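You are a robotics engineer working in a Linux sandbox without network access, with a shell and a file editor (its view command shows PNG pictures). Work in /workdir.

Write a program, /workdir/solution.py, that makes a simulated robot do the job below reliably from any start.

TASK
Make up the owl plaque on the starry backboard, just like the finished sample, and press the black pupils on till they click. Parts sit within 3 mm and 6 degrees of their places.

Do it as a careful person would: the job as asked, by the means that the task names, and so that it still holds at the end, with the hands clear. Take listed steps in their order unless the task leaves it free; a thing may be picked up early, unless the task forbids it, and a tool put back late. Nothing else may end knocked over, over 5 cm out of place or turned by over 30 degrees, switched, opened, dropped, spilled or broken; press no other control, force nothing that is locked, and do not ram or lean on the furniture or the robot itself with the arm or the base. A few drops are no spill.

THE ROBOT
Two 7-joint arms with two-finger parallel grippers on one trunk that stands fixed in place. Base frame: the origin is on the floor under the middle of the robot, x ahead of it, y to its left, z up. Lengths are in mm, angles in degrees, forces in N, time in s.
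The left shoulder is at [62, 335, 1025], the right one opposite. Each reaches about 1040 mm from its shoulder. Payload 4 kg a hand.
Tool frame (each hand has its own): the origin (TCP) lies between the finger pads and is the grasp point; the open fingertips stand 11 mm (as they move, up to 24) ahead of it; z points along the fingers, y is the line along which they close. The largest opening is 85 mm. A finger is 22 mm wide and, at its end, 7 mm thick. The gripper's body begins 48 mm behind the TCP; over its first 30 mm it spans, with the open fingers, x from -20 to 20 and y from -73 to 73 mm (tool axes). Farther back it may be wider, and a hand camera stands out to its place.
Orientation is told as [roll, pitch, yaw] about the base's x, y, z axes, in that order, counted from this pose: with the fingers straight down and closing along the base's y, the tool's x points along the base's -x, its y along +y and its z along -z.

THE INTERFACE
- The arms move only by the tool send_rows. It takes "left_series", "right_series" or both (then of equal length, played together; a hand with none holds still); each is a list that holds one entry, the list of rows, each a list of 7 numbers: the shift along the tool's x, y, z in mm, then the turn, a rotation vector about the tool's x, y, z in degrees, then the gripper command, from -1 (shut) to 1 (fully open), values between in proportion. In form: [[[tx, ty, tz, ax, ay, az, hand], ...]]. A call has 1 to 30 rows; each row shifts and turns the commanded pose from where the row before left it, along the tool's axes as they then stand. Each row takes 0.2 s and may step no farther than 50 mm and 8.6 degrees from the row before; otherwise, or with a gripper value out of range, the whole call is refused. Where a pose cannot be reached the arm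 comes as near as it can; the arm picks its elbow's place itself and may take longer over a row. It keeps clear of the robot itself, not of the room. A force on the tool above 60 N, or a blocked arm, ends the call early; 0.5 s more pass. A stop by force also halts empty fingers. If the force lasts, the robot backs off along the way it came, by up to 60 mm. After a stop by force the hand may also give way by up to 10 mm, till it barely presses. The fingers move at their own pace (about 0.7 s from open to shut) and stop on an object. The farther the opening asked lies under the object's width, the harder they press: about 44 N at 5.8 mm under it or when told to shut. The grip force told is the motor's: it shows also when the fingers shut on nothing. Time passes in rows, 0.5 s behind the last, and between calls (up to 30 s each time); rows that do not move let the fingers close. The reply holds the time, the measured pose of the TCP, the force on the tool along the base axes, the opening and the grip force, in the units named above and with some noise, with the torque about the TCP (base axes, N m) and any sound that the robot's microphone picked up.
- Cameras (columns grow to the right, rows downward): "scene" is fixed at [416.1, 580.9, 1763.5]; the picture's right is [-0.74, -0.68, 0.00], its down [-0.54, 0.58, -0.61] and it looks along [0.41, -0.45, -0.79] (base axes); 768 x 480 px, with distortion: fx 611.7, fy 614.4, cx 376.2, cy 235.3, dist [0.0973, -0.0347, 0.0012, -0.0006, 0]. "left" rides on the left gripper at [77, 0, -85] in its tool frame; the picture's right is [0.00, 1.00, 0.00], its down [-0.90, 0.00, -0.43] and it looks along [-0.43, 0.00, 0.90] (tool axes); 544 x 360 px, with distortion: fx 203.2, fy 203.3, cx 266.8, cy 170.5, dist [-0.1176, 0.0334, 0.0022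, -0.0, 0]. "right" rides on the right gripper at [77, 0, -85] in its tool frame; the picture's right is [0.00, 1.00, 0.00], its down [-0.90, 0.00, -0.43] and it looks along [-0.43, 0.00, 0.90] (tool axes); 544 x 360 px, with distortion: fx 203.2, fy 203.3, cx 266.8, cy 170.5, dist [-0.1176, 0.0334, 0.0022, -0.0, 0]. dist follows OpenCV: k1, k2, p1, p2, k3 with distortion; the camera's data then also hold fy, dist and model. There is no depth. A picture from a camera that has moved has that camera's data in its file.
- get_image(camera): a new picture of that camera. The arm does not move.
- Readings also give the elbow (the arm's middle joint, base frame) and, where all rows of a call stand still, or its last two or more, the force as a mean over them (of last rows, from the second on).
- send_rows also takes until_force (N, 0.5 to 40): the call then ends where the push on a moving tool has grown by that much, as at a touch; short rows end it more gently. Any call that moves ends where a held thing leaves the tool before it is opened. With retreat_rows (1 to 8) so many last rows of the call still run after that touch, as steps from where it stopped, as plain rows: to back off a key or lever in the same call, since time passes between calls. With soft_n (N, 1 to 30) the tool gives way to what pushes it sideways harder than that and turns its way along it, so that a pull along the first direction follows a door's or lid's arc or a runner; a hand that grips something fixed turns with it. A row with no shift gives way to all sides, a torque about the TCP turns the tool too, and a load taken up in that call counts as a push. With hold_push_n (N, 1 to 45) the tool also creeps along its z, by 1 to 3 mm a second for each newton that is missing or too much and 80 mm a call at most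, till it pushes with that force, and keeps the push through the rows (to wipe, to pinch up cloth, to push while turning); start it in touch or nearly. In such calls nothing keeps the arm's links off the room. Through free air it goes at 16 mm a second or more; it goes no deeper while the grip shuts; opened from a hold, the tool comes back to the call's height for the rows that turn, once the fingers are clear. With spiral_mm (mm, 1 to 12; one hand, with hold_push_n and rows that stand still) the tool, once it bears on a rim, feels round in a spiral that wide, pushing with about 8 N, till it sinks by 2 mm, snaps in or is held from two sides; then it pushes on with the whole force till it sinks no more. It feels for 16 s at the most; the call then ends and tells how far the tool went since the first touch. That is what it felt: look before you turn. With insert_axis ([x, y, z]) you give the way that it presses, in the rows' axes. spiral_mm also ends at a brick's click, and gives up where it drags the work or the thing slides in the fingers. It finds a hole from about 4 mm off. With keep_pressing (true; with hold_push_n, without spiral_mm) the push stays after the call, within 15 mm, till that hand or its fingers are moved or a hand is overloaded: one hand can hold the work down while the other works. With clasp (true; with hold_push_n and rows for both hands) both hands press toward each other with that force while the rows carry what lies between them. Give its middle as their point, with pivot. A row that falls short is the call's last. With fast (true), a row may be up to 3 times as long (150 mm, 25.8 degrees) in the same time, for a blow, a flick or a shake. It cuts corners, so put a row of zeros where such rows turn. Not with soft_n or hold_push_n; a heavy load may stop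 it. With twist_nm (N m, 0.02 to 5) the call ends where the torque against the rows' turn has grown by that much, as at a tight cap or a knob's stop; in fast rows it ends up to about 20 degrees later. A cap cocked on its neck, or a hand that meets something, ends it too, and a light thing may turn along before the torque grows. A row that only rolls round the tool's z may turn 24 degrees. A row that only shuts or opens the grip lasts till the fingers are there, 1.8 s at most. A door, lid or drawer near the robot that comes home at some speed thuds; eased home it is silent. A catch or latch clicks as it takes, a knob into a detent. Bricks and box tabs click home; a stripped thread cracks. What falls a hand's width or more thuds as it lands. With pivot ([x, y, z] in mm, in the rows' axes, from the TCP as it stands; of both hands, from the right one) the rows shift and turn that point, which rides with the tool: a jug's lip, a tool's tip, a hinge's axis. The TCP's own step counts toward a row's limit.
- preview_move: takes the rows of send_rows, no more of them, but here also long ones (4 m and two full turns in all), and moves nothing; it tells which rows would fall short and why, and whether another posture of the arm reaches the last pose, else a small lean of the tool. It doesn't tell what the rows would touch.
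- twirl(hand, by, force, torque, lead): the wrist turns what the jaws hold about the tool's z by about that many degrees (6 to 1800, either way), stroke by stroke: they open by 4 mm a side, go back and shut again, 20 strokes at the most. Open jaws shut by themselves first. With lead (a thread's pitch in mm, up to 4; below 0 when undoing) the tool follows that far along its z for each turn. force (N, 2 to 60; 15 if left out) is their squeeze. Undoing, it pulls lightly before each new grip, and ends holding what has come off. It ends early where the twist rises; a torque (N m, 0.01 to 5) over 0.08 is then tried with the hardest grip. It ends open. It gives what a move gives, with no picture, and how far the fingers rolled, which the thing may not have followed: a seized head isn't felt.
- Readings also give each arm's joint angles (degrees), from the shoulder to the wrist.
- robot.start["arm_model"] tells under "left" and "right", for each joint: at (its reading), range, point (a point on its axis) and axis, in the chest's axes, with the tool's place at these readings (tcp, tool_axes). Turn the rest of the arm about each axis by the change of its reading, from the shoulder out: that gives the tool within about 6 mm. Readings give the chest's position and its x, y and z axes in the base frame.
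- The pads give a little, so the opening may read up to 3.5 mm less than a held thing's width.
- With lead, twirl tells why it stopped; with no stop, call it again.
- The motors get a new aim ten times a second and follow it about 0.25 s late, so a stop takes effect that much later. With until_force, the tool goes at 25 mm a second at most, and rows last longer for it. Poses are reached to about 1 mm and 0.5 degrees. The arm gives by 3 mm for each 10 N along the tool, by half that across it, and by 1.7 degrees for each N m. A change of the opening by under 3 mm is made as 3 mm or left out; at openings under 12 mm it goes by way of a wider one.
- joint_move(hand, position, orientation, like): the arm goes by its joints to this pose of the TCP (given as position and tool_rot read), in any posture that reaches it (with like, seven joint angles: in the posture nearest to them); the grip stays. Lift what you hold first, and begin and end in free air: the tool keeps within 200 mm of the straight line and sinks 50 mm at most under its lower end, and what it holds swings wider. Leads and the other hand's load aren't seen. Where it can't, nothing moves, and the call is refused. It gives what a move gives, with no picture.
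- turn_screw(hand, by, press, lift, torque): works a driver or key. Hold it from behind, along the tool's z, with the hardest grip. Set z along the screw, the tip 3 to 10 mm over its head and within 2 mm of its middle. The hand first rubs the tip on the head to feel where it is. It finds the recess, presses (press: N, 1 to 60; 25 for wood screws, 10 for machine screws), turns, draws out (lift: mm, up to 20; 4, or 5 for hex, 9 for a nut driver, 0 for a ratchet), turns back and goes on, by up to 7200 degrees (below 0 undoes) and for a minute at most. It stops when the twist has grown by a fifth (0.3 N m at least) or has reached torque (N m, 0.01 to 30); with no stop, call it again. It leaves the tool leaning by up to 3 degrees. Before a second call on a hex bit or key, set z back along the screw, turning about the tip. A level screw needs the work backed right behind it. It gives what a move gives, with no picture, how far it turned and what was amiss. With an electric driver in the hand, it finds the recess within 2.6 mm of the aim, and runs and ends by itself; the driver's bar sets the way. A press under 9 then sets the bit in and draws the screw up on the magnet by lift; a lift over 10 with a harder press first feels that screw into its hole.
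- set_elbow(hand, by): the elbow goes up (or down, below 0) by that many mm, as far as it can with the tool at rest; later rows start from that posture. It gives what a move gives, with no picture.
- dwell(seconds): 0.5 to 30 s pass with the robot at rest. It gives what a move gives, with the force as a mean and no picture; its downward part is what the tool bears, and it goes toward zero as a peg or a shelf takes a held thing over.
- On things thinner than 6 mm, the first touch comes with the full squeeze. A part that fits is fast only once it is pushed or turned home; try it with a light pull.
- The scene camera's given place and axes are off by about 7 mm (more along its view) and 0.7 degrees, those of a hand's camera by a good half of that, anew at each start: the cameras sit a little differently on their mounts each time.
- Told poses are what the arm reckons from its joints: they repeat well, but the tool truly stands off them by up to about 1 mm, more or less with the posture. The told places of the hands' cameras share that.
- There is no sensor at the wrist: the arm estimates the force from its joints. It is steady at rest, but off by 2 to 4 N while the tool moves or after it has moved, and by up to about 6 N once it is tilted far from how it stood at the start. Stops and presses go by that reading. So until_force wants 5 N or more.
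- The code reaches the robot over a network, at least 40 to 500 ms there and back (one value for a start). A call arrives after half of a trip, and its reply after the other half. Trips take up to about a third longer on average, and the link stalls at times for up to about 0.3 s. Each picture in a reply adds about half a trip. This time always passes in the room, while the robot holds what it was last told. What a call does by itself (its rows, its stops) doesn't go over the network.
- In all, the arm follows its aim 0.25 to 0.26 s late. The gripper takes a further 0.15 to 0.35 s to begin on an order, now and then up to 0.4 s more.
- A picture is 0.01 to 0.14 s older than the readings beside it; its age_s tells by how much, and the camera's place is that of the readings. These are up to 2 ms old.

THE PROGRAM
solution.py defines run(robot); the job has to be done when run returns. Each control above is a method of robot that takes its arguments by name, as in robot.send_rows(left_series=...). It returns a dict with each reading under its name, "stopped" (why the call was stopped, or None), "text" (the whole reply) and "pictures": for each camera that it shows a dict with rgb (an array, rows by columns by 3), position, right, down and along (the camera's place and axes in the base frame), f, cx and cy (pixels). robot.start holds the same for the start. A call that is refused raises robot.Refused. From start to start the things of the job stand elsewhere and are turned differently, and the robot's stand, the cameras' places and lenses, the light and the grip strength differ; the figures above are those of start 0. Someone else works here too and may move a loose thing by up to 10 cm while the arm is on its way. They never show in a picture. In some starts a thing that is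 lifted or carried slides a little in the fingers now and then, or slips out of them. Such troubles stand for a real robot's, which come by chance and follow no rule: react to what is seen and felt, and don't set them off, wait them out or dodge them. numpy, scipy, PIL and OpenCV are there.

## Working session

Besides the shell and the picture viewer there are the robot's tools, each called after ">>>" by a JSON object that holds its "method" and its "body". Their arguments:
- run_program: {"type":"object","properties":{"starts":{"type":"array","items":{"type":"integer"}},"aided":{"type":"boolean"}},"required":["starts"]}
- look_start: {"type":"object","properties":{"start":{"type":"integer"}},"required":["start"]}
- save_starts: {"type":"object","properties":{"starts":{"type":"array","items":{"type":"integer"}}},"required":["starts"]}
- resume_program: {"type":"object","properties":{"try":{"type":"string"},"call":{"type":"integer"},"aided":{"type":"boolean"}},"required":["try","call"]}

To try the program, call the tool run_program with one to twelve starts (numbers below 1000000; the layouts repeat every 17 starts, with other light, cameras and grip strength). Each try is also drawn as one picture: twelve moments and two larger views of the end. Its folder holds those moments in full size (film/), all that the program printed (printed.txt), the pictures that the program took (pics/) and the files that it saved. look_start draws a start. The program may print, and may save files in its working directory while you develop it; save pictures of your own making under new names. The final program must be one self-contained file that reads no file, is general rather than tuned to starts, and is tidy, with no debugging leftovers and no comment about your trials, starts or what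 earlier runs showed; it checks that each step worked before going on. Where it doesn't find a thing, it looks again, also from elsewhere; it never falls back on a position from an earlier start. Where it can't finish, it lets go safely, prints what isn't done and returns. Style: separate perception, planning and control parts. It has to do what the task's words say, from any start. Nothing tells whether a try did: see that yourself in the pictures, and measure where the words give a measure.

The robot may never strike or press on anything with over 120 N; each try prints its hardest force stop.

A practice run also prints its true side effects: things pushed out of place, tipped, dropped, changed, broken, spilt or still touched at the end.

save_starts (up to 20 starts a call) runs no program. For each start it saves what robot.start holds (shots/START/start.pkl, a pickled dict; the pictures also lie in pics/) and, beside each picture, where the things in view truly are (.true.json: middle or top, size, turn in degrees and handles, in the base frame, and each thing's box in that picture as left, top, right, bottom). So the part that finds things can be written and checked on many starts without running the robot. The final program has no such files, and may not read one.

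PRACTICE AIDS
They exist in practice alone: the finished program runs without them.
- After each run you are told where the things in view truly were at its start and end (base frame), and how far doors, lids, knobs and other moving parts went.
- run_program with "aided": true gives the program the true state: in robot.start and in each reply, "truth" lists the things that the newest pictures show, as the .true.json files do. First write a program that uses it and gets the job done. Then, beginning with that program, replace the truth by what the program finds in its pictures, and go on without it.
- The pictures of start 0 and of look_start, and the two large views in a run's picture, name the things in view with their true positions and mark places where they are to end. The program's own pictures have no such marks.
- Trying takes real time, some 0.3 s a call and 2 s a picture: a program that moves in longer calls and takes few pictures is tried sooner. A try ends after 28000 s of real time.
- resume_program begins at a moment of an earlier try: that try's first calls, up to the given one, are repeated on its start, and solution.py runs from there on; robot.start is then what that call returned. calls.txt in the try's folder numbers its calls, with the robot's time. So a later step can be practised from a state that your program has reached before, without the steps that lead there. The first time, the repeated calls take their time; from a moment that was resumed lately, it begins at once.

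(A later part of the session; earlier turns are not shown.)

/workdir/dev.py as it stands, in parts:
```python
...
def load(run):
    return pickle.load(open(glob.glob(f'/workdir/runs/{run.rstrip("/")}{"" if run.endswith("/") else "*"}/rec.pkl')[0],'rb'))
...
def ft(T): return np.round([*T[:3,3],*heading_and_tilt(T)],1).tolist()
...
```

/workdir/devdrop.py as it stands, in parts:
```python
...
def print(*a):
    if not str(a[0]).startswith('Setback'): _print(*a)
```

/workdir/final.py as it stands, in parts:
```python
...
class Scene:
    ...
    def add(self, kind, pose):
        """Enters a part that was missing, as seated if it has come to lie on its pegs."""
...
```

```bash
cd /workdir && python3 - <<'E'
from dev import *
for run,h in (('025_start233/','left'),('025_start45/','right'),('025_start29/','left')):
    R=load(run); d=pickle.load(open(f'shots/{run[9:-1]}/start.pkl','rb'))
    print('=====',run,d[h+'_joint angles'],d[h+'_position'],d[h+'_tool_rot'],d[h+'_elbow'])
    n=0
    for i,r in enumerate(R[:125]):
        if r[0]=='move' and r[1]==h and n<(24 if '233' in run else 8):
            p=r[5]; n+=1; print(i,ft(r[2]),np.round(r[3][:3,3]-r[2][:3,3]).tolist(),[round(q) for q in p[h+'_joint angles']],[round(q) for q in p[h+'_elbow']])
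print(d['arm_model'])
E
```

```text
===== 025_start233/ [138.9, -43.9, 82.0, 85.2, 44.2, 99.0, 128.6] [474.4, 266.2, 1076.2] [0.0, -0.1, 0.1] [284.0, 511.1, 1331.9]
0 [474.4, 266.2, 316.2, -179.9, -0.1] [0.0, 0.0, 0.0] [139, -44, 82, 85, 44, 99, 129] [284, 511, 1332]
2 [380.0, 480.0, 290.0, 0.0, 0.0] [0.0, -0.0, 1.0] [98, -11, 116, 100, 11, 76, 16] [86, 405, 1438]
4 [500.0, 130.0, 280.0, 0.0, 0.0] [1.0, 0.0, -0.0] [170, -33, 124, 78, 27, 84, -45] [283, 354, 1381]
6 [610.0, 130.0, 280.0, 0.0, 8.0] [0.0, 0.0, -0.0] [175, -41, 127, 63, 36, 83, -40] [331, 339, 1347]
8 [720.0, 130.0, 280.0, 0.0, 18.0] [-0.0, 0.0, 0.0] [175, -56, 105, 49, 67, 88, -42] [405, 345, 1266]
10 [720.0, 400.0, 280.0, 0.0, 18.0] [-0.0, 1.0, 0.0] [143, -56, 98, 59, 64, 85, -23] [343, 525, 1268]
12 [610.0, 400.0, 280.0, 0.0, 8.0] [0.0, -1.0, -0.0] [135, -51, 94, 72, 55, 91, -28] [295, 549, 1297]
14 [500.0, 400.0, 280.0, 0.0, 0.0] [-1.0, 0.0, -1.0] [124, -46, 88, 86, 46, 94, -32] [237, 573, 1319]
16 [380.0, 480.0, 290.0, 0.0, 0.0] [1.0, 1.0, 1.0] [97, -45, 72, 99, 43, 96, -25] [103, 621, 1326]
45 [682.0, 272.0, 70.0, -5.0, 0.0] [0.0, -1.0, 0.0] [159, -70, 109, 63, 64, 83, -31] [432, 461, 1171]
47 [682.5, 271.4, 70.0, -5.2, 0.1] [0.0, -0.0, 0.0] [159, -70, 109, 63, 64, 83, -31] [432, 461, 1171]
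48 [682.5, 271.3, 48.1, -5.2, 0.1] [-0.0, -0.0, -1.0] [158, -72, 110, 64, 65, 81, -32] [436, 463, 1160]
49 [682.0, 270.9, -2.6, -5.2, 0.1] [0.0, 0.0, 31.0] [158, -74, 110, 65, 66, 79, -33] [439, 465, 1150]
50 [682.4, 271.4, 84.2, -5.1, 0.1] [0.0, -1.0, 0.0] [159, -69, 108, 62, 63, 85, -31] [430, 458, 1180]
51 [624.4, 147.9, 130.0, -17.6, 0.0] [-0.0, -0.0, -0.0] [168, -64, 105, 68, 61, 87, -34] [431, 395, 1214]
53 [673.2, 178.9, 110.0, -97.6, 0.0] [0.0, 0.0, -0.0] [168, -72, 97, 57, 71, 94, 53] [453, 400, 1158]
55 [624.4, 147.9, 70.0, -17.6, 0.0] [0.0, -0.0, 0.0] [167, -69, 107, 72, 64, 82, -36] [443, 402, 1183]
57 [646.4, 94.4, 110.0, 62.4, 0.0] [0.0, 2.0, -0.0] [176, -76, 88, 58, 80, 98, -118] [467, 351, 1129]
61 [591.9, 527.0, 80.4, 51.1, 0.0] [1.0, -1.0, 1.0] [126, -81, 82, 78, 83, 99, -76] [314, 657, 1099]
64 [593.4, 525.5, 43.4, 51.0, 0.0] [-1.0, -0.0, -0.0] [126, -84, 85, 80, 85, 96, -77] [313, 663, 1076]
65 [593.4, 525.5, 43.4, 51.0, 0.0] [0.0, 0.0, -0.0] [126, -84, 85, 80, 85, 96, -77] [313, 663, 1076]
66 [593.5, 525.7, 25.4, 51.0, 0.0] [0.0, -0.0, 1.0] [126, -86, 85, 80, 87, 96, -77] [313, 664, 1062]
67 [593.4, 525.5, 25.4, 51.0, 0.0] [0.0, -0.0, -0.0] [126, -86, 85, 80, 87, 96, -77] [313, 664, 1062]
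68 [593.5, 525.2, 25.1, 51.0, 0.0] [1.0, 0.0, -0.0] [126, -86, 85, 80, 87, 96, -77] [315, 663, 1062]
===== 025_start45/ [115.8, -36.5, 76.3, 92.6, 35.6, 95.9, 141.5] [417.8, -347.8, 1093.3] [0.0, -0.1, -0.1] [176.0, -545.9, 1367.1]
1 [417.8, -347.8, 333.3, 179.9, -0.1] [0.0, 0.0, 0.0] [159, -6, 164, 92, 1, 83, -175] [107, -329, 1443]
2 [380.0, -480.0, 290.0, 0.0, 0.0] [0.0, -1.0, 0.0] [117, -8, 141, 100, 5, 74, 23] [98, -368, 1442]
17 [500.0, -130.0, 280.0, 0.0, 0.0] [1.0, -1.0, -1.0] [171, -32, 126, 77, 26, 83, -44] [280, -349, 1384]
19 [610.0, -130.0, 280.0, 0.0, 8.0] [1.0, 0.0, 1.0] [176, -40, 129, 63, 35, 83, -40] [328, -334, 1350]
21 [720.0, -130.0, 280.0, 0.0, 18.0] [0.0, -0.0, 0.0] [175, -55, 107, 49, 65, 87, -42] [402, -344, 1270]
23 [720.0, -400.0, 280.0, 0.0, 18.0] [0.0, 0.0, -1.0] [143, -55, 99, 59, 62, 84, -22] [341, -523, 1271]
25 [610.0, -400.0, 280.0, 0.0, 8.0] [-0.0, 1.0, 0.0] [135, -50, 96, 72, 54, 90, -27] [293, -545, 1301]
27 [500.0, -400.0, 280.0, 0.0, 0.0] [-0.0, 0.0, 0.0] [124, -45, 90, 86, 45, 93, -31] [232, -565, 1329]
===== 025_start29/ [-7.2, 14.4, -38.5, 84.9, 9.0, 83.8, 148.6] [422.5, 180.6, 1090.7] [0.0, 0.0, 0.0] [159.0, 349.0, 1433.1]
0 [422.5, 180.6, 330.7, -180.0, 0.0] [0.0, 0.0, 0.0] [-7, 14, -38, 85, 9, 84, 149] [159, 349, 1433]
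2 [380.0, 480.0, 290.0, 0.0, 0.0] [-0.0, 0.0, -0.0] [-27, 7, -2, 98, 0, 75, 25] [103, 358, 1442]
4 [500.0, 130.0, 280.0, 0.0, 0.0] [1.0, 0.0, -2.0] [13, 26, -18, 76, 8, 80, -31] [239, 294, 1404]
6 [610.0, 130.0, 280.0, 0.0, 8.0] [-0.0, 0.0, 0.0] [14, 35, -15, 61, 12, 78, -28] [292, 279, 1372]
8 [720.0, 130.0, 280.0, 0.0, 18.0] [0.0, -1.0, -0.0] [15, 43, -13, 47, 16, 74, -25] [340, 263, 1332]
10 [720.0, 400.0, 280.0, 0.0, 18.0] [0.0, 1.0, -0.0] [-15, 39, -17, 56, 10, 68, 1] [311, 403, 1354]
12 [610.0, 400.0, 280.0, 0.0, 8.0] [0.0, -0.0, 1.0] [-18, 30, -17, 70, 8, 73, 2] [254, 398, 1392]
14 [500.0, 400.0, 280.0, 0.0, 0.0] [-0.0, 0.0, 0.0] [-22, 21, -19, 83, 7, 77, 2] [195, 391, 1419]
{'left': {'at': [-7.22, 14.43, -38.54, 84.93, 8.98, 83.78, 148.59], 'range': [[-175.0, 175.0], [-126.0, 126.0], [-175.0, 175.0], [2.0, 145.0], [-175.0, 175.0], [-117.0, 117.0], [-175.0, 175.0]], 'point': [[60.0, 330.0, -128.4], [59.3, 335.3, 0.0], [110.5, 348.2, 203.7], [159.3, 349.4, 408.5], [333.0, 236.0, 386.9], [422.8, 181.0, 375.4], [422.6, 180.8, 207.9]], 'axis': [[0.0, 0.0, -1.0], [-0.1256, 0.9921, 0.0], [0.2472, 0.0313, 0.9685], [0.5003, 0.8518, -0.1552], [0.8484, -0.5181, -0.1085], [0.5211, 0.8535, -0.0001], [-0.0002, 0.0, -1.0]], 'slides': [False, False, False, False, False, False, False], 'tcp': [422.6, 180.8, 65.9], 'tool_axes': [[-1.0, -0.0001, 0.0002], [-0.0001, 1.0, 0.0], [-0.0002, 0.0, -1.0]]}, 'right': {'at': [-4.27, 18.35, -41.01, 83.1, 12.02, 82.98, 143.31], 'range': [[-175.0, 175.0], [-126.0, 126.0], [-175.0, 175.0], [2.0, 145.0], [-175.0, 175.0], [-117.0, 117.0], [-175.0, 175.0]], 'point': [[60.0, -330.0, -128.4], [59.6, -335.4, 0.0], [125.2, -346.6, 199.7], [187.6, -346.5, 400.7], [349.8, -217.6, 376.6], [433.9, -154.6, 363.7], [433.9, -154.4, 196.3]], 'axis': [[0.0, 0.0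, 1.0], [0.0744, 0.9972, 0.0], [-0.3139, 0.0234, -0.9492], [-0.5649, 0.7989, 0.2065], [-0.7953, -0.5939, 0.1218], [-0.5984, 0.8012, -0.0001], [-0.0004, -0.0002, 1.0]], 'slides': [False, False, False, False, False, False, False], 'tcp': [433.9, -154.3, 54.2], 'tool_axes': [[-1.0, -0.0011, -0.0004], [-0.0011, 1.0, 0.0002], [0.0004, 0.0002, -1.0]]}}
```

```bash
cd /workdir && python3 - <<'E'
from dev import *
import os
rows=[]
for f in glob.glob('shots/*/start.pkl'):
    d=pickle.load(open(f,'rb')); s=int(f.split('/')[1])
    rows.append((s%17,s,[round(q) for q in d['left_joint angles']],[round(q) for q in d['right_joint angles']],[round(q) for q in d['left_position']],[round(q) for q in d['right_position']],[round(q) for q in d['chest position']]))
rows.sort()
seen=set()
for r in rows:
    key=(r[0],tuple(np.round(np.array(r[2]+r[3])/15)))
    if key not in seen: print(r)
    seen.add(key)
print(len(rows))
E
```

```text
(0, 0, [20, 23, -20, 73, 8, 85, 141], [-42, 33, -82, 86, 33, 89, 141], [454, 76, 1077], [462, -286, 1068], [0, 0, 1025])
(0, 17, [16, 21, -23, 73, 8, 88, 142], [123, -37, 81, 93, 37, 93, 139], [449, 98, 1096], [436, -324, 1073], [0, 0, 1025])
(0, 34, [19, 25, -26, 69, 10, 88, 138], [120, -39, 78, 96, 38, 93, 138], [456, 62, 1089], [427, -337, 1065], [0, 0, 1025])
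(0, 51, [16, 21, -23, 72, 8, 88, 142], [-50, 30, -85, 85, 30, 92, 146], [449, 97, 1100], [443, -315, 1097], [0, 0, 1025])
(0, 204, [5, 34, -34, 73, 19, 78, 142], [-42, 39, -84, 92, 39, 85, 135], [530, 119, 1001], [464, -284, 1024], [0, 0, 1025])
(0, 221, [19, 22, -20, 71, 7, 88, 142], [32, 28, 61, 80, -25, 86, -152], [452, 84, 1095], [520, -369, 1058], [0, 0, 1025])
(0, 238, [4, 18, -34, 77, 10, 88, 144], [-38, 38, -81, 90, 38, 85, 135], [439, 137, 1104], [472, -270, 1024], [0, 0, 1025])
(0, 255, [20, 22, -19, 70, 7, 89, 142], [-44, 35, -84, 88, 35, 88, 139], [452, 79, 1098], [458, -292, 1058], [0, 0, 1025])
(0, 272, [21, 24, -19, 76, 8, 82, 140], [-37, 29, -74, 80, 28, 91, 146], [454, 68, 1054], [469, -275, 1095], [0, 0, 1025])
(1, 1, [-7, 28, -38, 82, 17, 76, 148], [-29, 31, -68, 80, 28, 88, 142], [507, 195, 1014], [486, -243, 1070], [0, 0, 1025])
(1, 18, [8, 16, -24, 81, 6, 84, 148], [-34, 35, -78, 82, 34, 90, 138], [435, 148, 1090], [480, -255, 1071], [0, 0, 1025])
(1, 35, [-12, 31, -48, 82, 23, 77, 144], [-42, 36, -84, 88, 36, 88, 138], [508, 193, 1011], [462, -287, 1052], [0, 0, 1025])
(1, 52, [15, 21, -23, 74, 8, 87, 142], [-36, 31, -75, 82, 30, 90, 143], [450, 98, 1092], [472, -269, 1081], [0, 0, 1025])
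(1, 205, [-9, 31, -45, 80, 22, 77, 143], [-43, 40, -86, 94, 40, 84, 134], [513, 178, 1010], [461, -288, 1016], [0, 0, 1025])
(1, 222, [-8, 31, -48, 75, 23, 84, 142], [-34, 34, -72, 91, 33, 79, 139], [515, 173, 1044], [476, -262, 1010], [0, 0, 1025])
(1, 239, [7, 34, -31, 72, 17, 78, 142], [-30, 35, -69, 90, 33, 78, 138], [531, 113, 1006], [484, -247, 998], [0, 0, 1025])
(1, 256, [17, 22, -22, 77, 8, 83, 142], [29, 39, 69, 80, -36, 85, -142], [451, 91, 1069], [551, -396, 1008], [0, 0, 1025])
(1, 273, [17, 23, -22, 79, 8, 80, 141], [-41, 31, -71, 84, 30, 86, 151], [451, 88, 1049], [486, -319, 1059], [0, 0, 1025])
(2, 2, [20, 24, -20, 77, 8, 81, 140], [-46, 38, -88, 92, 38, 87, 137], [454, 71, 1052], [452, -301, 1040], [0, 0, 1025])
(2, 19, [6, 29, -27, 74, 13, 80, 148], [30, 26, 53, 85, -20, 80, -156], [523, 147, 1030], [510, -366, 1035], [0, 0, 1025])
(2, 36, [21, 23, -18, 73, 7, 85, 141], [-37, 19, -75, 88, 19, 87, 142], [453, 76, 1079], [404, -220, 1099], [0, 0, 1025])
(2, 53, [13, 35, -26, 69, 15, 79, 142], [-46, 32, -84, 86, 32, 90, 143], [537, 87, 1003], [452, -302, 1078], [0, 0, 1025])
(2, 206, [8, 20, -31, 79, 10, 84, 142], [-39, 36, -81, 88, 35, 87, 138], [444, 121, 1080], [468, -276, 1048], [0, 0, 1025])
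(2, 223, [12, 35, -28, 68, 16, 81, 142], [-48, 39, -89, 93, 39, 87, 136], [536, 93, 1018], [449, -307, 1036], [0, 0, 1025])
(2, 240, [7, 20, -31, 81, 10, 82, 142], [-41, 35, -82, 87, 34, 88, 139], [444, 122, 1067], [465, -282, 1058], [0, 0, 1025])
(2, 257, [21, 24, -20, 71, 8, 87, 140], [-39, 34, -80, 86, 34, 88, 140], [455, 66, 1084], [469, -274, 1059], [0, 0, 1025])
(2, 274, [11, 20, -27, 76, 9, 86, 143], [-36, 36, -74, 93, 35, 78, 138], [445, 115, 1090], [473, -268, 1001], [0, 0, 1025])
(3, 3, [21, 23, -20, 70, 8, 89, 141], [-52, 37, -92, 92, 37, 89, 139], [454, 75, 1098], [438, -321, 1057], [0, 0, 1025])
(3, 20, [23, 28, -20, 80, 9, 73, 137], [39, 34, 83, 92, -34, 85, -133], [457, 47, 999], [472, -414, 1031], [0, 0, 1025])
(3, 37, [23, 24, -19, 66, 8, 91, 140], [35, 27, 74, 82, -26, 90, -143], [455, 64, 1107], [480, -414, 1088], [0, 0, 1025])
(3, 54, [20, 27, -22, 82, 11, 73, 137], [28, 20, 58, 87, -17, 83, -150], [456, 58, 1000], [467, -418, 1068], [0, 0, 1025])
(3, 207, [20, 25, -20, 80, 9, 77, 139], [21, 26, 60, 85, -22, 82, -141], [454, 72, 1026], [484, -461, 1046], [0, 0, 1025])
(3, 224, [22, 36, -16, 50, 10, 95, 145], [27, 19, 56, 88, -16, 81, -150], [540, 57, 1086], [463, -424, 1060], [0, 0, 1025])
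(3, 241, [42, 20, -4, 86, 1, 74, 134], [34, 36, 74, 87, -35, 83, -138], [376, 19, 1028], [510, -400, 1011], [0, 0, 1025])
(3, 258, [14, 36, -29, 62, 17, 86, 141], [37, 21, 69, 90, -20, 83, -146], [538, 74, 1037], [453, -414, 1064], [0, 0, 1025])
(3, 275, [50, 20, 7, 86, -3, 74, 138], [28, 32, 56, 84, -26, 78, -151], [376, 14, 1026], [534, -373, 1002], [0, 0, 1025])
(4, 4, [7, 22, -32, 83, 12, 78, 140], [-48, 29, -82, 83, 29, 92, 148], [445, 115, 1044], [447, -310, 1104], [0, 0, 1025])
(4, 21, [8, 17, -24, 85, 7, 80, 147], [-29, 34, -67, 88, 31, 79, 139], [436, 145, 1065], [486, -243, 1014], [0, 0, 1025])
(4, 38, [-9, 26, -40, 80, 17, 80, 149], [-46, 29, -82, 83, 29, 92, 146], [504, 202, 1039], [450, -305, 1099], [0, 0, 1025])
(4, 55, [0, 20, -38, 81, 12, 83, 142], [-31, 31, -68, 86, 29, 82, 143], [439, 137, 1076], [481, -255, 1041], [0, 0, 1025])
(4, 208, [3, 18, -31, 86, 9, 79, 145], [-33, 21, -73, 90, 20, 84, 139], [436, 147, 1058], [411, -208, 1079], [0, 0, 1025])
(4, 225, [-8, 20, -48, 80, 14, 86, 141], [-44, 30, -80, 83, 29, 91, 146], [433, 153, 1094], [455, -297, 1093], [0, 0, 1025])
(4, 242, [9, 20, -29, 76, 10, 86, 142], [-29, 29, -64, 83, 26, 84, 145], [445, 118, 1091], [485, -247, 1056], [0, 0, 1025])
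(4, 259, [-7, 29, -42, 77, 20, 81, 146], [-37, 37, -79, 90, 36, 83, 137], [513, 180, 1036], [473, -268, 1025], [0, 0, 1025])
(4, 276, [-4, 20, -42, 85, 13, 81, 141], [-27, 31, -66, 83, 28, 84, 142], [436, 147, 1063], [489, -238, 1047], [0, 0, 1025])
(5, 5, [-17, 30, -53, 80, 24, 82, 144], [-18, 30, -55, 81, 24, 81, 144], [502, 209, 1042], [500, -212, 1037], [0, 0, 1025])
(5, 22, [-12, 30, -46, 82, 22, 77, 145], [-35, 35, -79, 82, 34, 90, 138], [506, 197, 1015], [478, -258, 1067], [0, 0, 1025])
(5, 39, [6, 17, -29, 80, 8, 84, 146], [-18, 15, -51, 85, 12, 85, 147], [438, 141, 1088], [417, -193, 1100], [0, 0, 1025])
(5, 56, [-14, 25, -43, 81, 17, 80, 151], [-40, 18, -75, 90, 17, 86, 144], [496, 221, 1048], [399, -228, 1096], [0, 0, 1025])
(5, 209, [-4, 16, -36, 84, 9, 84, 147], [-44, 34, -84, 87, 34, 89, 140], [428, 168, 1088], [458, -293, 1063], [0, 0, 1025])
(5, 226, [0, 22, -39, 86, 14, 77, 139], [-42, 31, -80, 84, 31, 90, 144], [440, 130, 1040], [461, -289, 1082], [0, 0, 1025])
(5, 243, [0, 18, -37, 82, 11, 83, 143], [-16, 31, -55, 78, 25, 84, 143], [436, 144, 1078], [505, -201, 1050], [0, 0, 1025])
(5, 260, [0, 13, -30, 83, 7, 86, 151], [-29, 29, -64, 83, 26, 84, 145], [424, 178, 1103], [482, -250, 1059], [0, 0, 1025])
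(5, 277, [-7, 28, -40, 78, 18, 81, 147], [-32, 34, -69, 90, 32, 79, 139], [510, 188, 1040], [481, -253, 1011], [0, 0, 1025])
(6, 6, [19, 35, -22, 53, 12, 94, 144], [20, 31, 54, 75, -25, 85, -149], [539, 68, 1084], [543, -419, 1045], [0, 0, 1025])
(6, 23, [15, 36, -26, 61, 15, 86, 142], [18, 33, 53, 81, -26, 79, -145], [538, 75, 1041], [538, -436, 1002], [0, 0, 1025])
(6, 40, [22, 27, -20, 79, 9, 76, 138], [26, 23, 51, 92, -18, 74, -152], [457, 53, 1016], [484, -400, 1012], [0, 0, 1025])
(6, 210, [38, 18, -6, 90, 2, 72, 136], [22, 37, 68, 77, -34, 87, -138], [373, 44, 1021], [540, -447, 1031], [0, 0, 1025])
(6, 227, [24, 20, -26, 88, 9, 74, 129], [34, 26, 65, 89, -24, 80, -147], [374, 36, 1028], [486, -396, 1032], [0, 0, 1025])
(6, 244, [15, 36, -27, 62, 15, 86, 142], [30, 28, 51, 88, -22, 75, -156], [538, 76, 1037], [517, -355, 1004], [0, 0, 1025])
(6, 261, [17, 21, -22, 71, 8, 89, 142], [31, 22, 62, 89, -19, 81, -147], [450, 94, 1102], [467, -418, 1053], [0, 0, 1025])
(6, 278, [16, 22, -23, 75, 8, 85, 142], [36, 14, 62, 94, -12, 80, -152], [450, 95, 1082], [425, -418, 1067], [0, 0, 1025])
(7, 7, [8, 35, -33, 70, 18, 80, 141], [-42, 30, -80, 83, 30, 91, 145], [533, 105, 1012], [459, -291, 1090], [0, 0, 1025])
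(7, 24, [16, 22, -23, 78, 8, 81, 141], [-43, 16, -76, 90, 16, 86, 146], [451, 91, 1059], [394, -236, 1103], [0, 0, 1025])
(7, 41, [-2, 20, -42, 82, 14, 83, 140], [-34, 34, -77, 83, 33, 88, 139], [438, 139, 1073], [480, -256, 1060], [0, 0, 1025])
(7, 211, [-3, 33, -41, 78, 22, 77, 142], [-38, 39, -69, 81, 36, 84, 150], [522, 153, 1004], [529, -337, 1016], [0, 0, 1025])
(7, 228, [7, 21, -32, 82, 11, 80, 141], [-29, 29, -65, 82, 26, 85, 145], [445, 117, 1058], [483, -249, 1062], [0, 0, 1025])
(7, 245, [-2, 22, -44, 81, 15, 83, 138], [-42, 37, -84, 90, 37, 86, 136], [441, 131, 1072], [464, -284, 1038], [0, 0, 1025])
(7, 262, [5, 32, -29, 77, 15, 75, 145], [124, -41, 79, 95, 40, 93, 135], [526, 137, 997], [437, -324, 1060], [0, 0, 1025])
(8, 8, [16, 35, -26, 59, 15, 88, 142], [-44, 38, -86, 92, 38, 86, 136], [539, 73, 1053], [457, -293, 1034], [0, 0, 1025])
(8, 25, [7, 19, -30, 82, 9, 82, 144], [117, -37, 77, 92, 36, 96, 140], [440, 131, 1070], [421, -344, 1091], [0, 0, 1025])
(8, 42, [14, 24, -27, 81, 11, 78, 139], [-42, 28, -77, 81, 28, 92, 147], [451, 88, 1036], [459, -291, 1102], [0, 0, 1025])
(8, 212, [14, 25, -28, 81, 12, 77, 138], [120, -36, 83, 96, 36, 89, 141], [453, 80, 1026], [431, -331, 1061], [0, 0, 1025])
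(8, 229, [15, 22, -24, 80, 9, 80, 142], [-47, 38, -88, 92, 38, 87, 137], [449, 99, 1056], [451, -303, 1040], [0, 0, 1025])
(8, 246, [20, 27, -22, 82, 10, 73, 137], [-39, 19, -76, 89, 18, 87, 143], [456, 60, 1000], [401, -226, 1101], [0, 0, 1025])
(8, 263, [8, 20, -31, 78, 10, 85, 142], [121, -36, 82, 92, 35, 93, 141], [443, 121, 1087], [434, -327, 1079], [0, 0, 1025])
(9, 9, [13, 36, -29, 66, 17, 81, 140], [-51, 37, -91, 92, 37, 89, 139], [538, 80, 1012], [441, -318, 1054], [0, 0, 1025])
(9, 26, [17, 23, -22, 79, 8, 80, 141], [-36, 39, -65, 83, 36, 80, 150], [452, 88, 1049], [533, -330, 996], [0, 0, 1025])
(9, 43, [18, 24, -22, 80, 9, 78, 140], [25, 35, 70, 76, -32, 91, -140], [453, 82, 1040], [530, -436, 1058], [0, 0, 1025])
(9, 111, [25, 20, -26, 87, 9, 75, 128], [-52, 38, -92, 93, 38, 89, 138], [375, 33, 1029], [438, -322, 1049], [0, 0, 1025])
(9, 213, [26, 37, -10, 45, 6, 99, 146], [-48, 36, -89, 91, 36, 89, 139], [542, 46, 1101], [447, -310, 1054], [0, 0, 1025])
(9, 230, [21, 36, -20, 49, 12, 96, 144], [-45, 33, -84, 86, 33, 90, 142], [540, 60, 1094], [455, -298, 1073], [0, 0, 1025])
(9, 247, [12, 24, -30, 82, 12, 77, 138], [30, 27, 52, 88, -21, 76, -156], [451, 93, 1030], [513, -360, 1008], [0, 0, 1025])
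(9, 264, [8, 20, -31, 76, 10, 87, 142], [-53, 32, -90, 88, 32, 92, 144], [445, 115, 1094], [436, -325, 1087], [0, 0, 1025])
(10, 10, [2, 32, -37, 72, 19, 81, 143], [-34, 35, -78, 82, 34, 90, 138], [526, 136, 1028], [480, -255, 1067], [0, 0, 1025])
(10, 27, [8, 20, -28, 85, 9, 78, 144], [-37, 33, -77, 86, 32, 86, 140], [441, 130, 1047], [472, -269, 1055], [0, 0, 1025])
(10, 44, [12, 20, -26, 77, 9, 85, 143], [-26, 32, -67, 80, 30, 86, 140], [446, 113, 1084], [492, -230, 1058], [0, 0, 1025])
(10, 214, [3, 21, -35, 84, 12, 79, 141], [-25, 29, -60, 82, 25, 83, 145], [442, 129, 1052], [489, -238, 1049], [0, 0, 1025])
(10, 231, [11, 20, -28, 77, 9, 85, 142], [-35, 35, -79, 82, 34, 91, 138], [446, 112, 1084], [478, -259, 1072], [0, 0, 1025])
(10, 248, [2, 31, -32, 76, 16, 77, 146], [-31, 33, -69, 87, 31, 82, 140], [523, 149, 1010], [483, -248, 1029], [0, 0, 1025])
(10, 265, [20, 22, -19, 69, 7, 90, 142], [-29, 22, -71, 88, 21, 85, 138], [453, 81, 1106], [416, -197, 1083], [0, 0, 1025])
(11, 11, [39, 17, -5, 84, 2, 79, 136], [-47, 29, -82, 83, 28, 92, 147], [375, 34, 1058], [448, -307, 1103], [0, 0, 1025])
(11, 28, [24, 39, -22, 42, 14, 100, 142], [44, 25, 73, 92, -24, 81, -148], [542, 30, 1100], [468, -367, 1044], [0, 0, 1025])
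(11, 45, [13, 36, -29, 66, 17, 82, 141], [116, -36, 76, 93, 36, 96, 142], [537, 81, 1020], [418, -348, 1093], [0, 0, 1025])
(11, 215, [11, 35, -28, 69, 16, 79, 142], [111, -36, 75, 96, 35, 94, 144], [535, 95, 1007], [405, -363, 1086], [0, 0, 1025])
(11, 232, [23, 37, -17, 46, 10, 98, 144], [-46, 30, -83, 84, 30, 91, 145], [541, 49, 1099], [452, -302, 1090], [0, 0, 1025])
(11, 249, [43, 20, -3, 83, 1, 78, 134], [-51, 32, -88, 87, 32, 91, 144], [376, 12, 1046], [440, -320, 1085], [0, 0, 1025])
(11, 266, [16, 24, -25, 80, 10, 78, 139], [29, 24, 54, 87, -19, 80, -153], [453, 79, 1033], [495, -386, 1040], [0, 0, 1025])
(12, 12, [-24, 11, -49, 90, 8, 82, 154], [0, 20, -40, 80, 13, 84, 141], [402, 222, 1088], [440, -134, 1081], [0, 0, 1025])
(12, 29, [-7, 14, -38, 85, 9, 84, 149], [-4, 18, -41, 83, 12, 83, 143], [422, 181, 1091], [434, -154, 1079], [0, 0, 1025])
(12, 46, [136, -44, 80, 87, 44, 99, 129], [7, 20, -31, 80, 10, 83, 142], [466, 281, 1075], [443, -121, 1072], [0, 0, 1025])
(12, 216, [-30, 33, -59, 81, 28, 81, 152], [4, 22, -36, 84, 13, 79, 139], [521, 296, 1027], [444, -120, 1047], [0, 0, 1025])
(12, 233, [139, -44, 82, 85, 44, 99, 129], [-8, 18, -45, 84, 13, 84, 144], [474, 266, 1076], [429, -165, 1083], [0, 0, 1025])
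(12, 250, [-10, 13, -39, 89, 8, 81, 151], [13, 21, -25, 77, 8, 85, 143], [416, 195, 1078], [447, -106, 1082], [0, 0, 1025])
(12, 267, [-11, 12, -39, 87, 8, 84, 152], [-4, 20, -42, 86, 13, 79, 141], [414, 201, 1093], [436, -146, 1055], [0, 0, 1025])
(13, 13, [2, 22, -38, 85, 13, 78, 140], [-23, 28, -56, 84, 23, 81, 146], [443, 125, 1044], [490, -236, 1041], [0, 0, 1025])
(13, 30, [0, 19, -37, 83, 11, 82, 143], [-29, 17, -63, 88, 15, 84, 145], [436, 146, 1073], [409, -208, 1092], [0, 0, 1025])
(13, 47, [4, 21, -35, 85, 12, 78, 141], [-17, 32, -56, 82, 26, 80, 141], [442, 129, 1047], [504, -203, 1024], [0, 0, 1025])
(13, 200, [4, 20, -37, 75, 12, 88, 141], [-18, 29, -53, 80, 23, 82, 145], [443, 124, 1104], [499, -216, 1046], [0, 0, 1025])
(13, 217, [-26, 37, -71, 84, 35, 83, 135], [-11, 30, -48, 76, 22, 84, 144], [496, 222, 1020], [510, -186, 1049], [0, 0, 1025])
(13, 234, [-16, 26, -46, 84, 19, 78, 150], [-40, 32, -79, 84, 31, 90, 143], [494, 225, 1030], [465, -282, 1079], [0, 0, 1025])
(13, 251, [-2, 15, -33, 88, 8, 79, 148], [-25, 31, -58, 89, 27, 75, 143], [427, 169, 1065], [487, -240, 1003], [0, 0, 1025])
(13, 268, [8, 19, -27, 87, 8, 77, 145], [-24, 32, -64, 80, 28, 86, 141], [439, 136, 1043], [495, -223, 1056], [0, 0, 1025])
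(14, 14, [21, 24, -19, 80, 8, 77, 140], [27, 24, 51, 92, -19, 73, -152], [454, 74, 1028], [489, -393, 1004], [0, 0, 1025])
(14, 31, [21, 24, -20, 75, 8, 82, 140], [-51, 36, -91, 91, 36, 89, 139], [455, 68, 1058], [441, -318, 1058], [0, 0, 1025])
(14, 48, [34, 20, -14, 83, 5, 78, 131], [-50, 36, -90, 90, 36, 89, 140], [375, 20, 1046], [444, -315, 1060], [0, 0, 1025])
(14, 201, [27, 20, -25, 82, 9, 80, 128], [118, -38, 77, 95, 37, 94, 139], [376, 21, 1056], [422, -343, 1075], [0, 0, 1025])
(14, 218, [43, 20, -3, 83, 1, 77, 134], [-48, 37, -89, 91, 37, 88, 138], [376, 11, 1041], [446, -310, 1051], [0, 0, 1025])
(14, 235, [9, 34, -29, 72, 16, 78, 143], [40, 37, 80, 90, -36, 84, -138], [532, 111, 1006], [500, -379, 1012], [0, 0, 1025])
(14, 252, [31, 39, -5, 44, 3, 97, 145], [33, 30, 61, 86, -27, 80, -151], [543, 14, 1080], [519, -367, 1016], [0, 0, 1025])
(14, 269, [23, 36, -15, 49, 9, 96, 146], [43, 28, 67, 94, -26, 76, -152], [540, 58, 1094], [486, -336, 1008], [0, 0, 1025])
(15, 15, [-36, 27, -84, 89, 27, 88, 132], [-18, 30, -53, 84, 24, 78, 143], [408, 211, 1085], [500, -213, 1016], [0, 0, 1025])
(15, 32, [-17, 29, -50, 84, 23, 78, 146], [-13, 33, -50, 84, 25, 75, 141], [498, 216, 1023], [509, -189, 996], [0, 0, 1025])
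(15, 49, [0, 20, -39, 82, 12, 82, 141], [-15, 32, -51, 85, 25, 75, 142], [439, 137, 1070], [505, -202, 997], [0, 0, 1025])
(15, 202, [3, 13, -24, 88, 5, 81, 153], [-2, 20, -40, 84, 13, 80, 141], [422, 182, 1077], [438, -141, 1062], [0, 0, 1025])
(15, 219, [-3, 18, -21, 80, 7, 82, 162], [-14, 31, -50, 83, 24, 77, 143], [485, 244, 1074], [506, -199, 1010], [0, 0, 1025])
(15, 236, [-18, 23, -41, 90, 16, 73, 155], [-10, 19, -49, 82, 14, 85, 141], [480, 254, 1015], [431, -160, 1089], [0, 0, 1025])
(15, 253, [-6, 20, -24, 87, 8, 74, 161], [-25, 33, -66, 82, 30, 85, 139], [485, 244, 1028], [495, -226, 1045], [0, 0, 1025])
(15, 270, [-27, 32, -69, 79, 30, 88, 141], [-19, 30, -54, 82, 24, 80, 144], [490, 235, 1068], [498, -218, 1034], [0, 0, 1025])
(16, 16, [-9, 20, -48, 84, 15, 83, 141], [-16, 31, -55, 78, 25, 84, 143], [432, 156, 1075], [504, -202, 1049], [0, 0, 1025])
(16, 33, [-5, 13, -34, 89, 8, 80, 151], [-25, 27, -57, 85, 23, 80, 147], [420, 189, 1071], [485, -245, 1040], [0, 0, 1025])
(16, 50, [-7, 26, -36, 82, 15, 78, 151], [-36, 33, -75, 86, 32, 85, 140], [502, 206, 1031], [474, -264, 1049], [0, 0, 1025])
(16, 203, [-12, 25, -40, 83, 16, 78, 152], [-32, 39, -63, 80, 35, 82, 149], [497, 220, 1032], [543, -314, 1002], [0, 0, 1025])
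(16, 220, [-8, 22, -50, 82, 16, 84, 138], [-9, 18, -45, 88, 13, 79, 143], [437, 144, 1076], [429, -167, 1057], [0, 0, 1025])
(16, 237, [2, 31, -32, 78, 16, 75, 145], [-24, 31, -64, 80, 28, 86, 142], [522, 150, 998], [494, -228, 1058], [0, 0, 1025])
(16, 254, [-11, 27, -40, 84, 17, 76, 150], [-14, 32, -50, 85, 24, 75, 142], [501, 210, 1017], [505, -201, 996], [0, 0, 1025])
(16, 271, [-7, 29, -42, 76, 19, 81, 146], [-37, 34, -75, 89, 33, 82, 140], [513, 179, 1039], [472, -269, 1032], [0, 0, 1025])
137
```

```bash
cd /workdir && python3 - <<'E'
from dev import *
for d in sorted(glob.glob('runs/02[05]_*')+glob.glob('runs/01[5-9]_*')):
    try: R=load(d[5:]+'/')
    except Exception as e: continue
    s=d[5:]
    for h in ('left','right'):
        Q=np.array([r[5][h+'_joint angles'] for r in R if r[0]=='move' and r[1]==h][3:]); 
        rest=[r[5][h+'_joint angles'] for r in R if r[0]=='move' and r[1]==h and abs(r[2][0,3]-380)<.1]
        if len(Q): s+=f' | {h[0]} q1 {Q[:,0].min():.0f}..{Q[:,0].max():.0f} q2 {Q[:,1].min():.0f} q3 {Q[:,2].min():.0f}..{Q[:,2].max():.0f} q4 {Q[:,3].min():.0f} q7 {abs(Q[:,6]).max():.0f} rest {np.int32(rest[0])[[0,1,2,6]].tolist() if rest else 0}'
    print(s)
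E
grep -n "untangle\|easy_posture\|tangled" -r devhooks.py mock.py
```

```text
015_start13 | l q1 -32..50 q2 6 q3 -38..22 q4 30 q7 101 rest [-23, 6, 2, 25] | r q1 -56..68 q2 7 q3 -52..99 q4 26 q7 168 rest [-39, 7, -16, 22]
015_start16 | l q1 -43..88 q2 7 q3 -61..118 q4 38 q7 176 rest [-32, 7, -8, 23] | r q1 -49..53 q2 7 q3 -46..7 q4 36 q7 97 rest [-37, 7, -14, 23]
015_start4 | l q1 -31..46 q2 6 q3 -33..21 q4 32 q7 83 rest [-19, 6, 6, 26] | r q1 -64..40 q2 7 q3 -54..12 q4 28 q7 105 rest [-58, 9, -39, 18]
015_start6 | l q1 -19..42 q2 6 q3 -36..22 q4 18 q7 86 rest [-10, 6, 17, 27] | r q1 -24..59 q2 6 q3 -30..30 q4 29 q7 107 rest [-4, 6, 23, 29]
018_start13 | l q1 -32..53 q2 6 q3 -38..25 q4 39 q7 102 rest [-23, 6, 2, 25] | r q1 -57..46 q2 7 q3 -55..10 q4 34 q7 94 rest [-39, 7, -16, 22]
018_start16 | l q1 -42..46 q2 7 q3 -43..19 q4 37 q7 100 rest [-32, 7, -8, 24] | r q1 -48..38 q2 7 q3 -45..7 q4 33 q7 99 rest [-37, 7, -14, 23]
018_start4 | l q1 -30..38 q2 6 q3 -43..16 q4 27 q7 83 rest [-19, 6, 6, 26] | r q1 -64..74 q2 6 q3 -60..68 q4 28 q7 103 rest [-58, 9, -39, 18]
018_start9 | l q1 -81..50 q2 6 q3 -74..47 q4 24 q7 91 rest [-16, 6, 10, 26] | r q1 -75..40 q2 7 q3 -64..24 q4 22 q7 105 rest [-64, 11, -47, 16]
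019_start13 | l q1 -32..59 q2 7 q3 -38..43 q4 39 q7 101 rest [-23, 6, 2, 25] | r q1 -55..56 q2 6 q3 -52..50 q4 45 q7 94 rest [-39, 7, -16, 22]
019_start4 | l q1 -31..75 q2 6 q3 -30..44 q4 27 q7 84 rest [-19, 6, 6, 26] | r q1 -66..42 q2 6 q3 -54..26 q4 30 q7 105 rest [-59, 9, -39, 18]
019_start7 | l q1 -66..54 q2 7 q3 -67..20 q4 44 q7 95 rest [-19, 6, 6, 26] | r q1 -70..43 q2 9 q3 -59..-1 q4 41 q7 131 rest [-57, 9, -37, 18]
019_start9 | l q1 -54..61 q2 6 q3 -51..48 q4 26 q7 103 rest [-16, 6, 10, 26] | r q1 -84..53 q2 7 q3 -102..8 q4 26 q7 153 rest [-66, 11, -49, 15]
020_start100 | l q1 -46..34 q2 6 q3 -55..20 q4 39 q7 88 rest [-35, 7, -11, 23] | r q1 -36..60 q2 6 q3 -33..111 q4 26 q7 126 rest [-26, 6, -1, 25]
020_start101 | l q1 -41..42 q2 7 q3 -41..6 q4 37 q7 90 rest [-29, 7, -4, 24] | r q1 -43..40 q2 6 q3 -41..20 q4 36 q7 96 rest [-32, 7, -8, 24]
020_start102 | l q1 -28..52 q2 7 q3 -26..70 q4 28 q7 98 rest [-20, 6, 5, 25] | r q1 -62..40 q2 7 q3 -59..2 q4 28 q7 104 rest [-55, 9, -34, 19]
020_start103 | l q1 -31..52 q2 7 q3 -27..26 q4 25 q7 100 rest [-22, 6, 3, 25] | r q1 -59..47 q2 7 q3 -57..31 q4 27 q7 96 rest [-56, 9, -36, 19]
020_start104 | l q1 -40..43 q2 6 q3 -48..15 q4 47 q7 103 rest [-28, 6, -4, 24] | r q1 -73..45 q2 7 q3 -66..2 q4 43 q7 112 rest [-59, 9, -40, 18]
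020_start105 | l q1 3..63 q2 7 q3 -2..43 q4 42 q7 83 rest [18, 8, 50, 33] | r q1 -20..55 q2 7 q3 -29..27 q4 34 q7 77 rest [3, 7, 33, 31]
020_start106 | l q1 -34..38 q2 7 q3 -34..17 q4 29 q7 82 rest [-17, 6, 8, 26] | r q1 -61..38 q2 7 q3 -50..10 q4 30 q7 102 rest [-52, 8, -30, 20]
020_start107 | l q1 -35..52 q2 7 q3 -42..0 q4 37 q7 98 rest [-25, 6, 0, 25] | r q1 -62..47 q2 7 q3 -54..-12 q4 40 q7 93 rest [-43, 7, -20, 22]
020_start108 | l q1 -3..47 q2 7 q3 -7..43 q4 26 q7 83 rest [5, 7, 35, 30] | r q1 -23..37 q2 7 q3 -34..20 q4 32 q7 130 rest [-7, 6, 20, 28]
020_start109 | l q1 -40..46 q2 7 q3 -44..8 q4 47 q7 84 rest [-27, 7, -2, 25] | r q1 -66..44 q2 7 q3 -57..2 q4 40 q7 128 rest [-51, 8, -29, 20]
020_start110 | l q1 -24..44 q2 6 q3 -28..23 q4 40 q7 92 rest [-14, 6, 12, 27] | r q1 -32..48 q2 7 q3 -37..27 q4 41 q7 118 rest [3, 7, 32, 30]
020_start111 | l q1 -22..38 q2 6 q3 -19..17 q4 17 q7 81 rest [-11, 6, 15, 27] | r q1 -71..18 q2 12 q3 -55..-30 q4 34 q7 93 rest [-67, 11, -50, 15]
025_start102 | l q1 -30..50 q2 7 q3 -30..57 q4 29 q7 96 rest [-20, 6, 5, 25] | r q1 -60..28 q2 7 q3 -58..5 q4 27 q7 105 rest [-55, 9, -34, 19]
025_start111 | l q1 -22..43 q2 6 q3 -28..29 q4 19 q7 128 rest [-11, 6, 15, 27] | r q1 -69..33 q2 7 q3 -54..12 q4 33 q7 104 rest [-67, 11, -50, 15]
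025_start219 | l q1 -25..38 q2 7 q3 -46..17 q4 34 q7 80 rest [-14, 6, 11, 26] | r q1 -44..40 q2 7 q3 -39..27 q4 1 q7 127 rest [-34, 7, -10, 23]
025_start233 | l q1 91..176 q2 -86 q3 72..147 q4 49 q7 163 rest [98, -11, 116, 15] | r q1 -38..40 q2 7 q3 -38..1 q4 22 q7 87 rest [-30, 7, -6, 24]
025_start238 | l q1 -31..49 q2 6 q3 -29..57 q4 25 q7 96 rest [-21, 6, 4, 26] | r q1 -63..28 q2 7 q3 -60..6 q4 27 q7 103 rest [-59, 10, -40, 17]
025_start245 | l q1 -43..45 q2 7 q3 -46..6 q4 47 q7 86 rest [-28, 7, -4, 24] | r q1 -72..43 q2 8 q3 -62..-1 q4 40 q7 130 rest [-61, 10, -42, 17]
025_start261 | l q1 -22..44 q2 7 q3 -21..37 q4 26 q7 82 rest [-11, 6, 15, 27] | r q1 -21..37 q2 6 q3 -32..26 q4 33 q7 132 rest [2, 6, 32, 30]
025_start29 | l q1 -48..43 q2 6 q3 -67..13 q4 32 q7 121 rest [-27, 7, -2, 25] | r q1 -37..39 q2 7 q3 -35..2 q4 25 q7 85 rest [-27, 6, -2, 25]
025_start45 | l q1 -25..46 q2 7 q3 -29..16 q4 25 q7 81 rest [-16, 6, 10, 27] | r q1 92..176 q2 -80 q3 66..150 q4 49 q7 120 rest [117, -7, 141, 23]
025_start55 | l q1 -40..37 q2 7 q3 -35..5 q4 27 q7 87 rest [-24, 6, 0, 25] | r q1 -60..39 q2 7 q3 -49..8 q4 28 q7 102 rest [-47, 8, -25, 21]
devhooks.py:32:_wrap(Arm,'untangle',lambda *a:_REC.append(('note','FLIP untangled')))
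```

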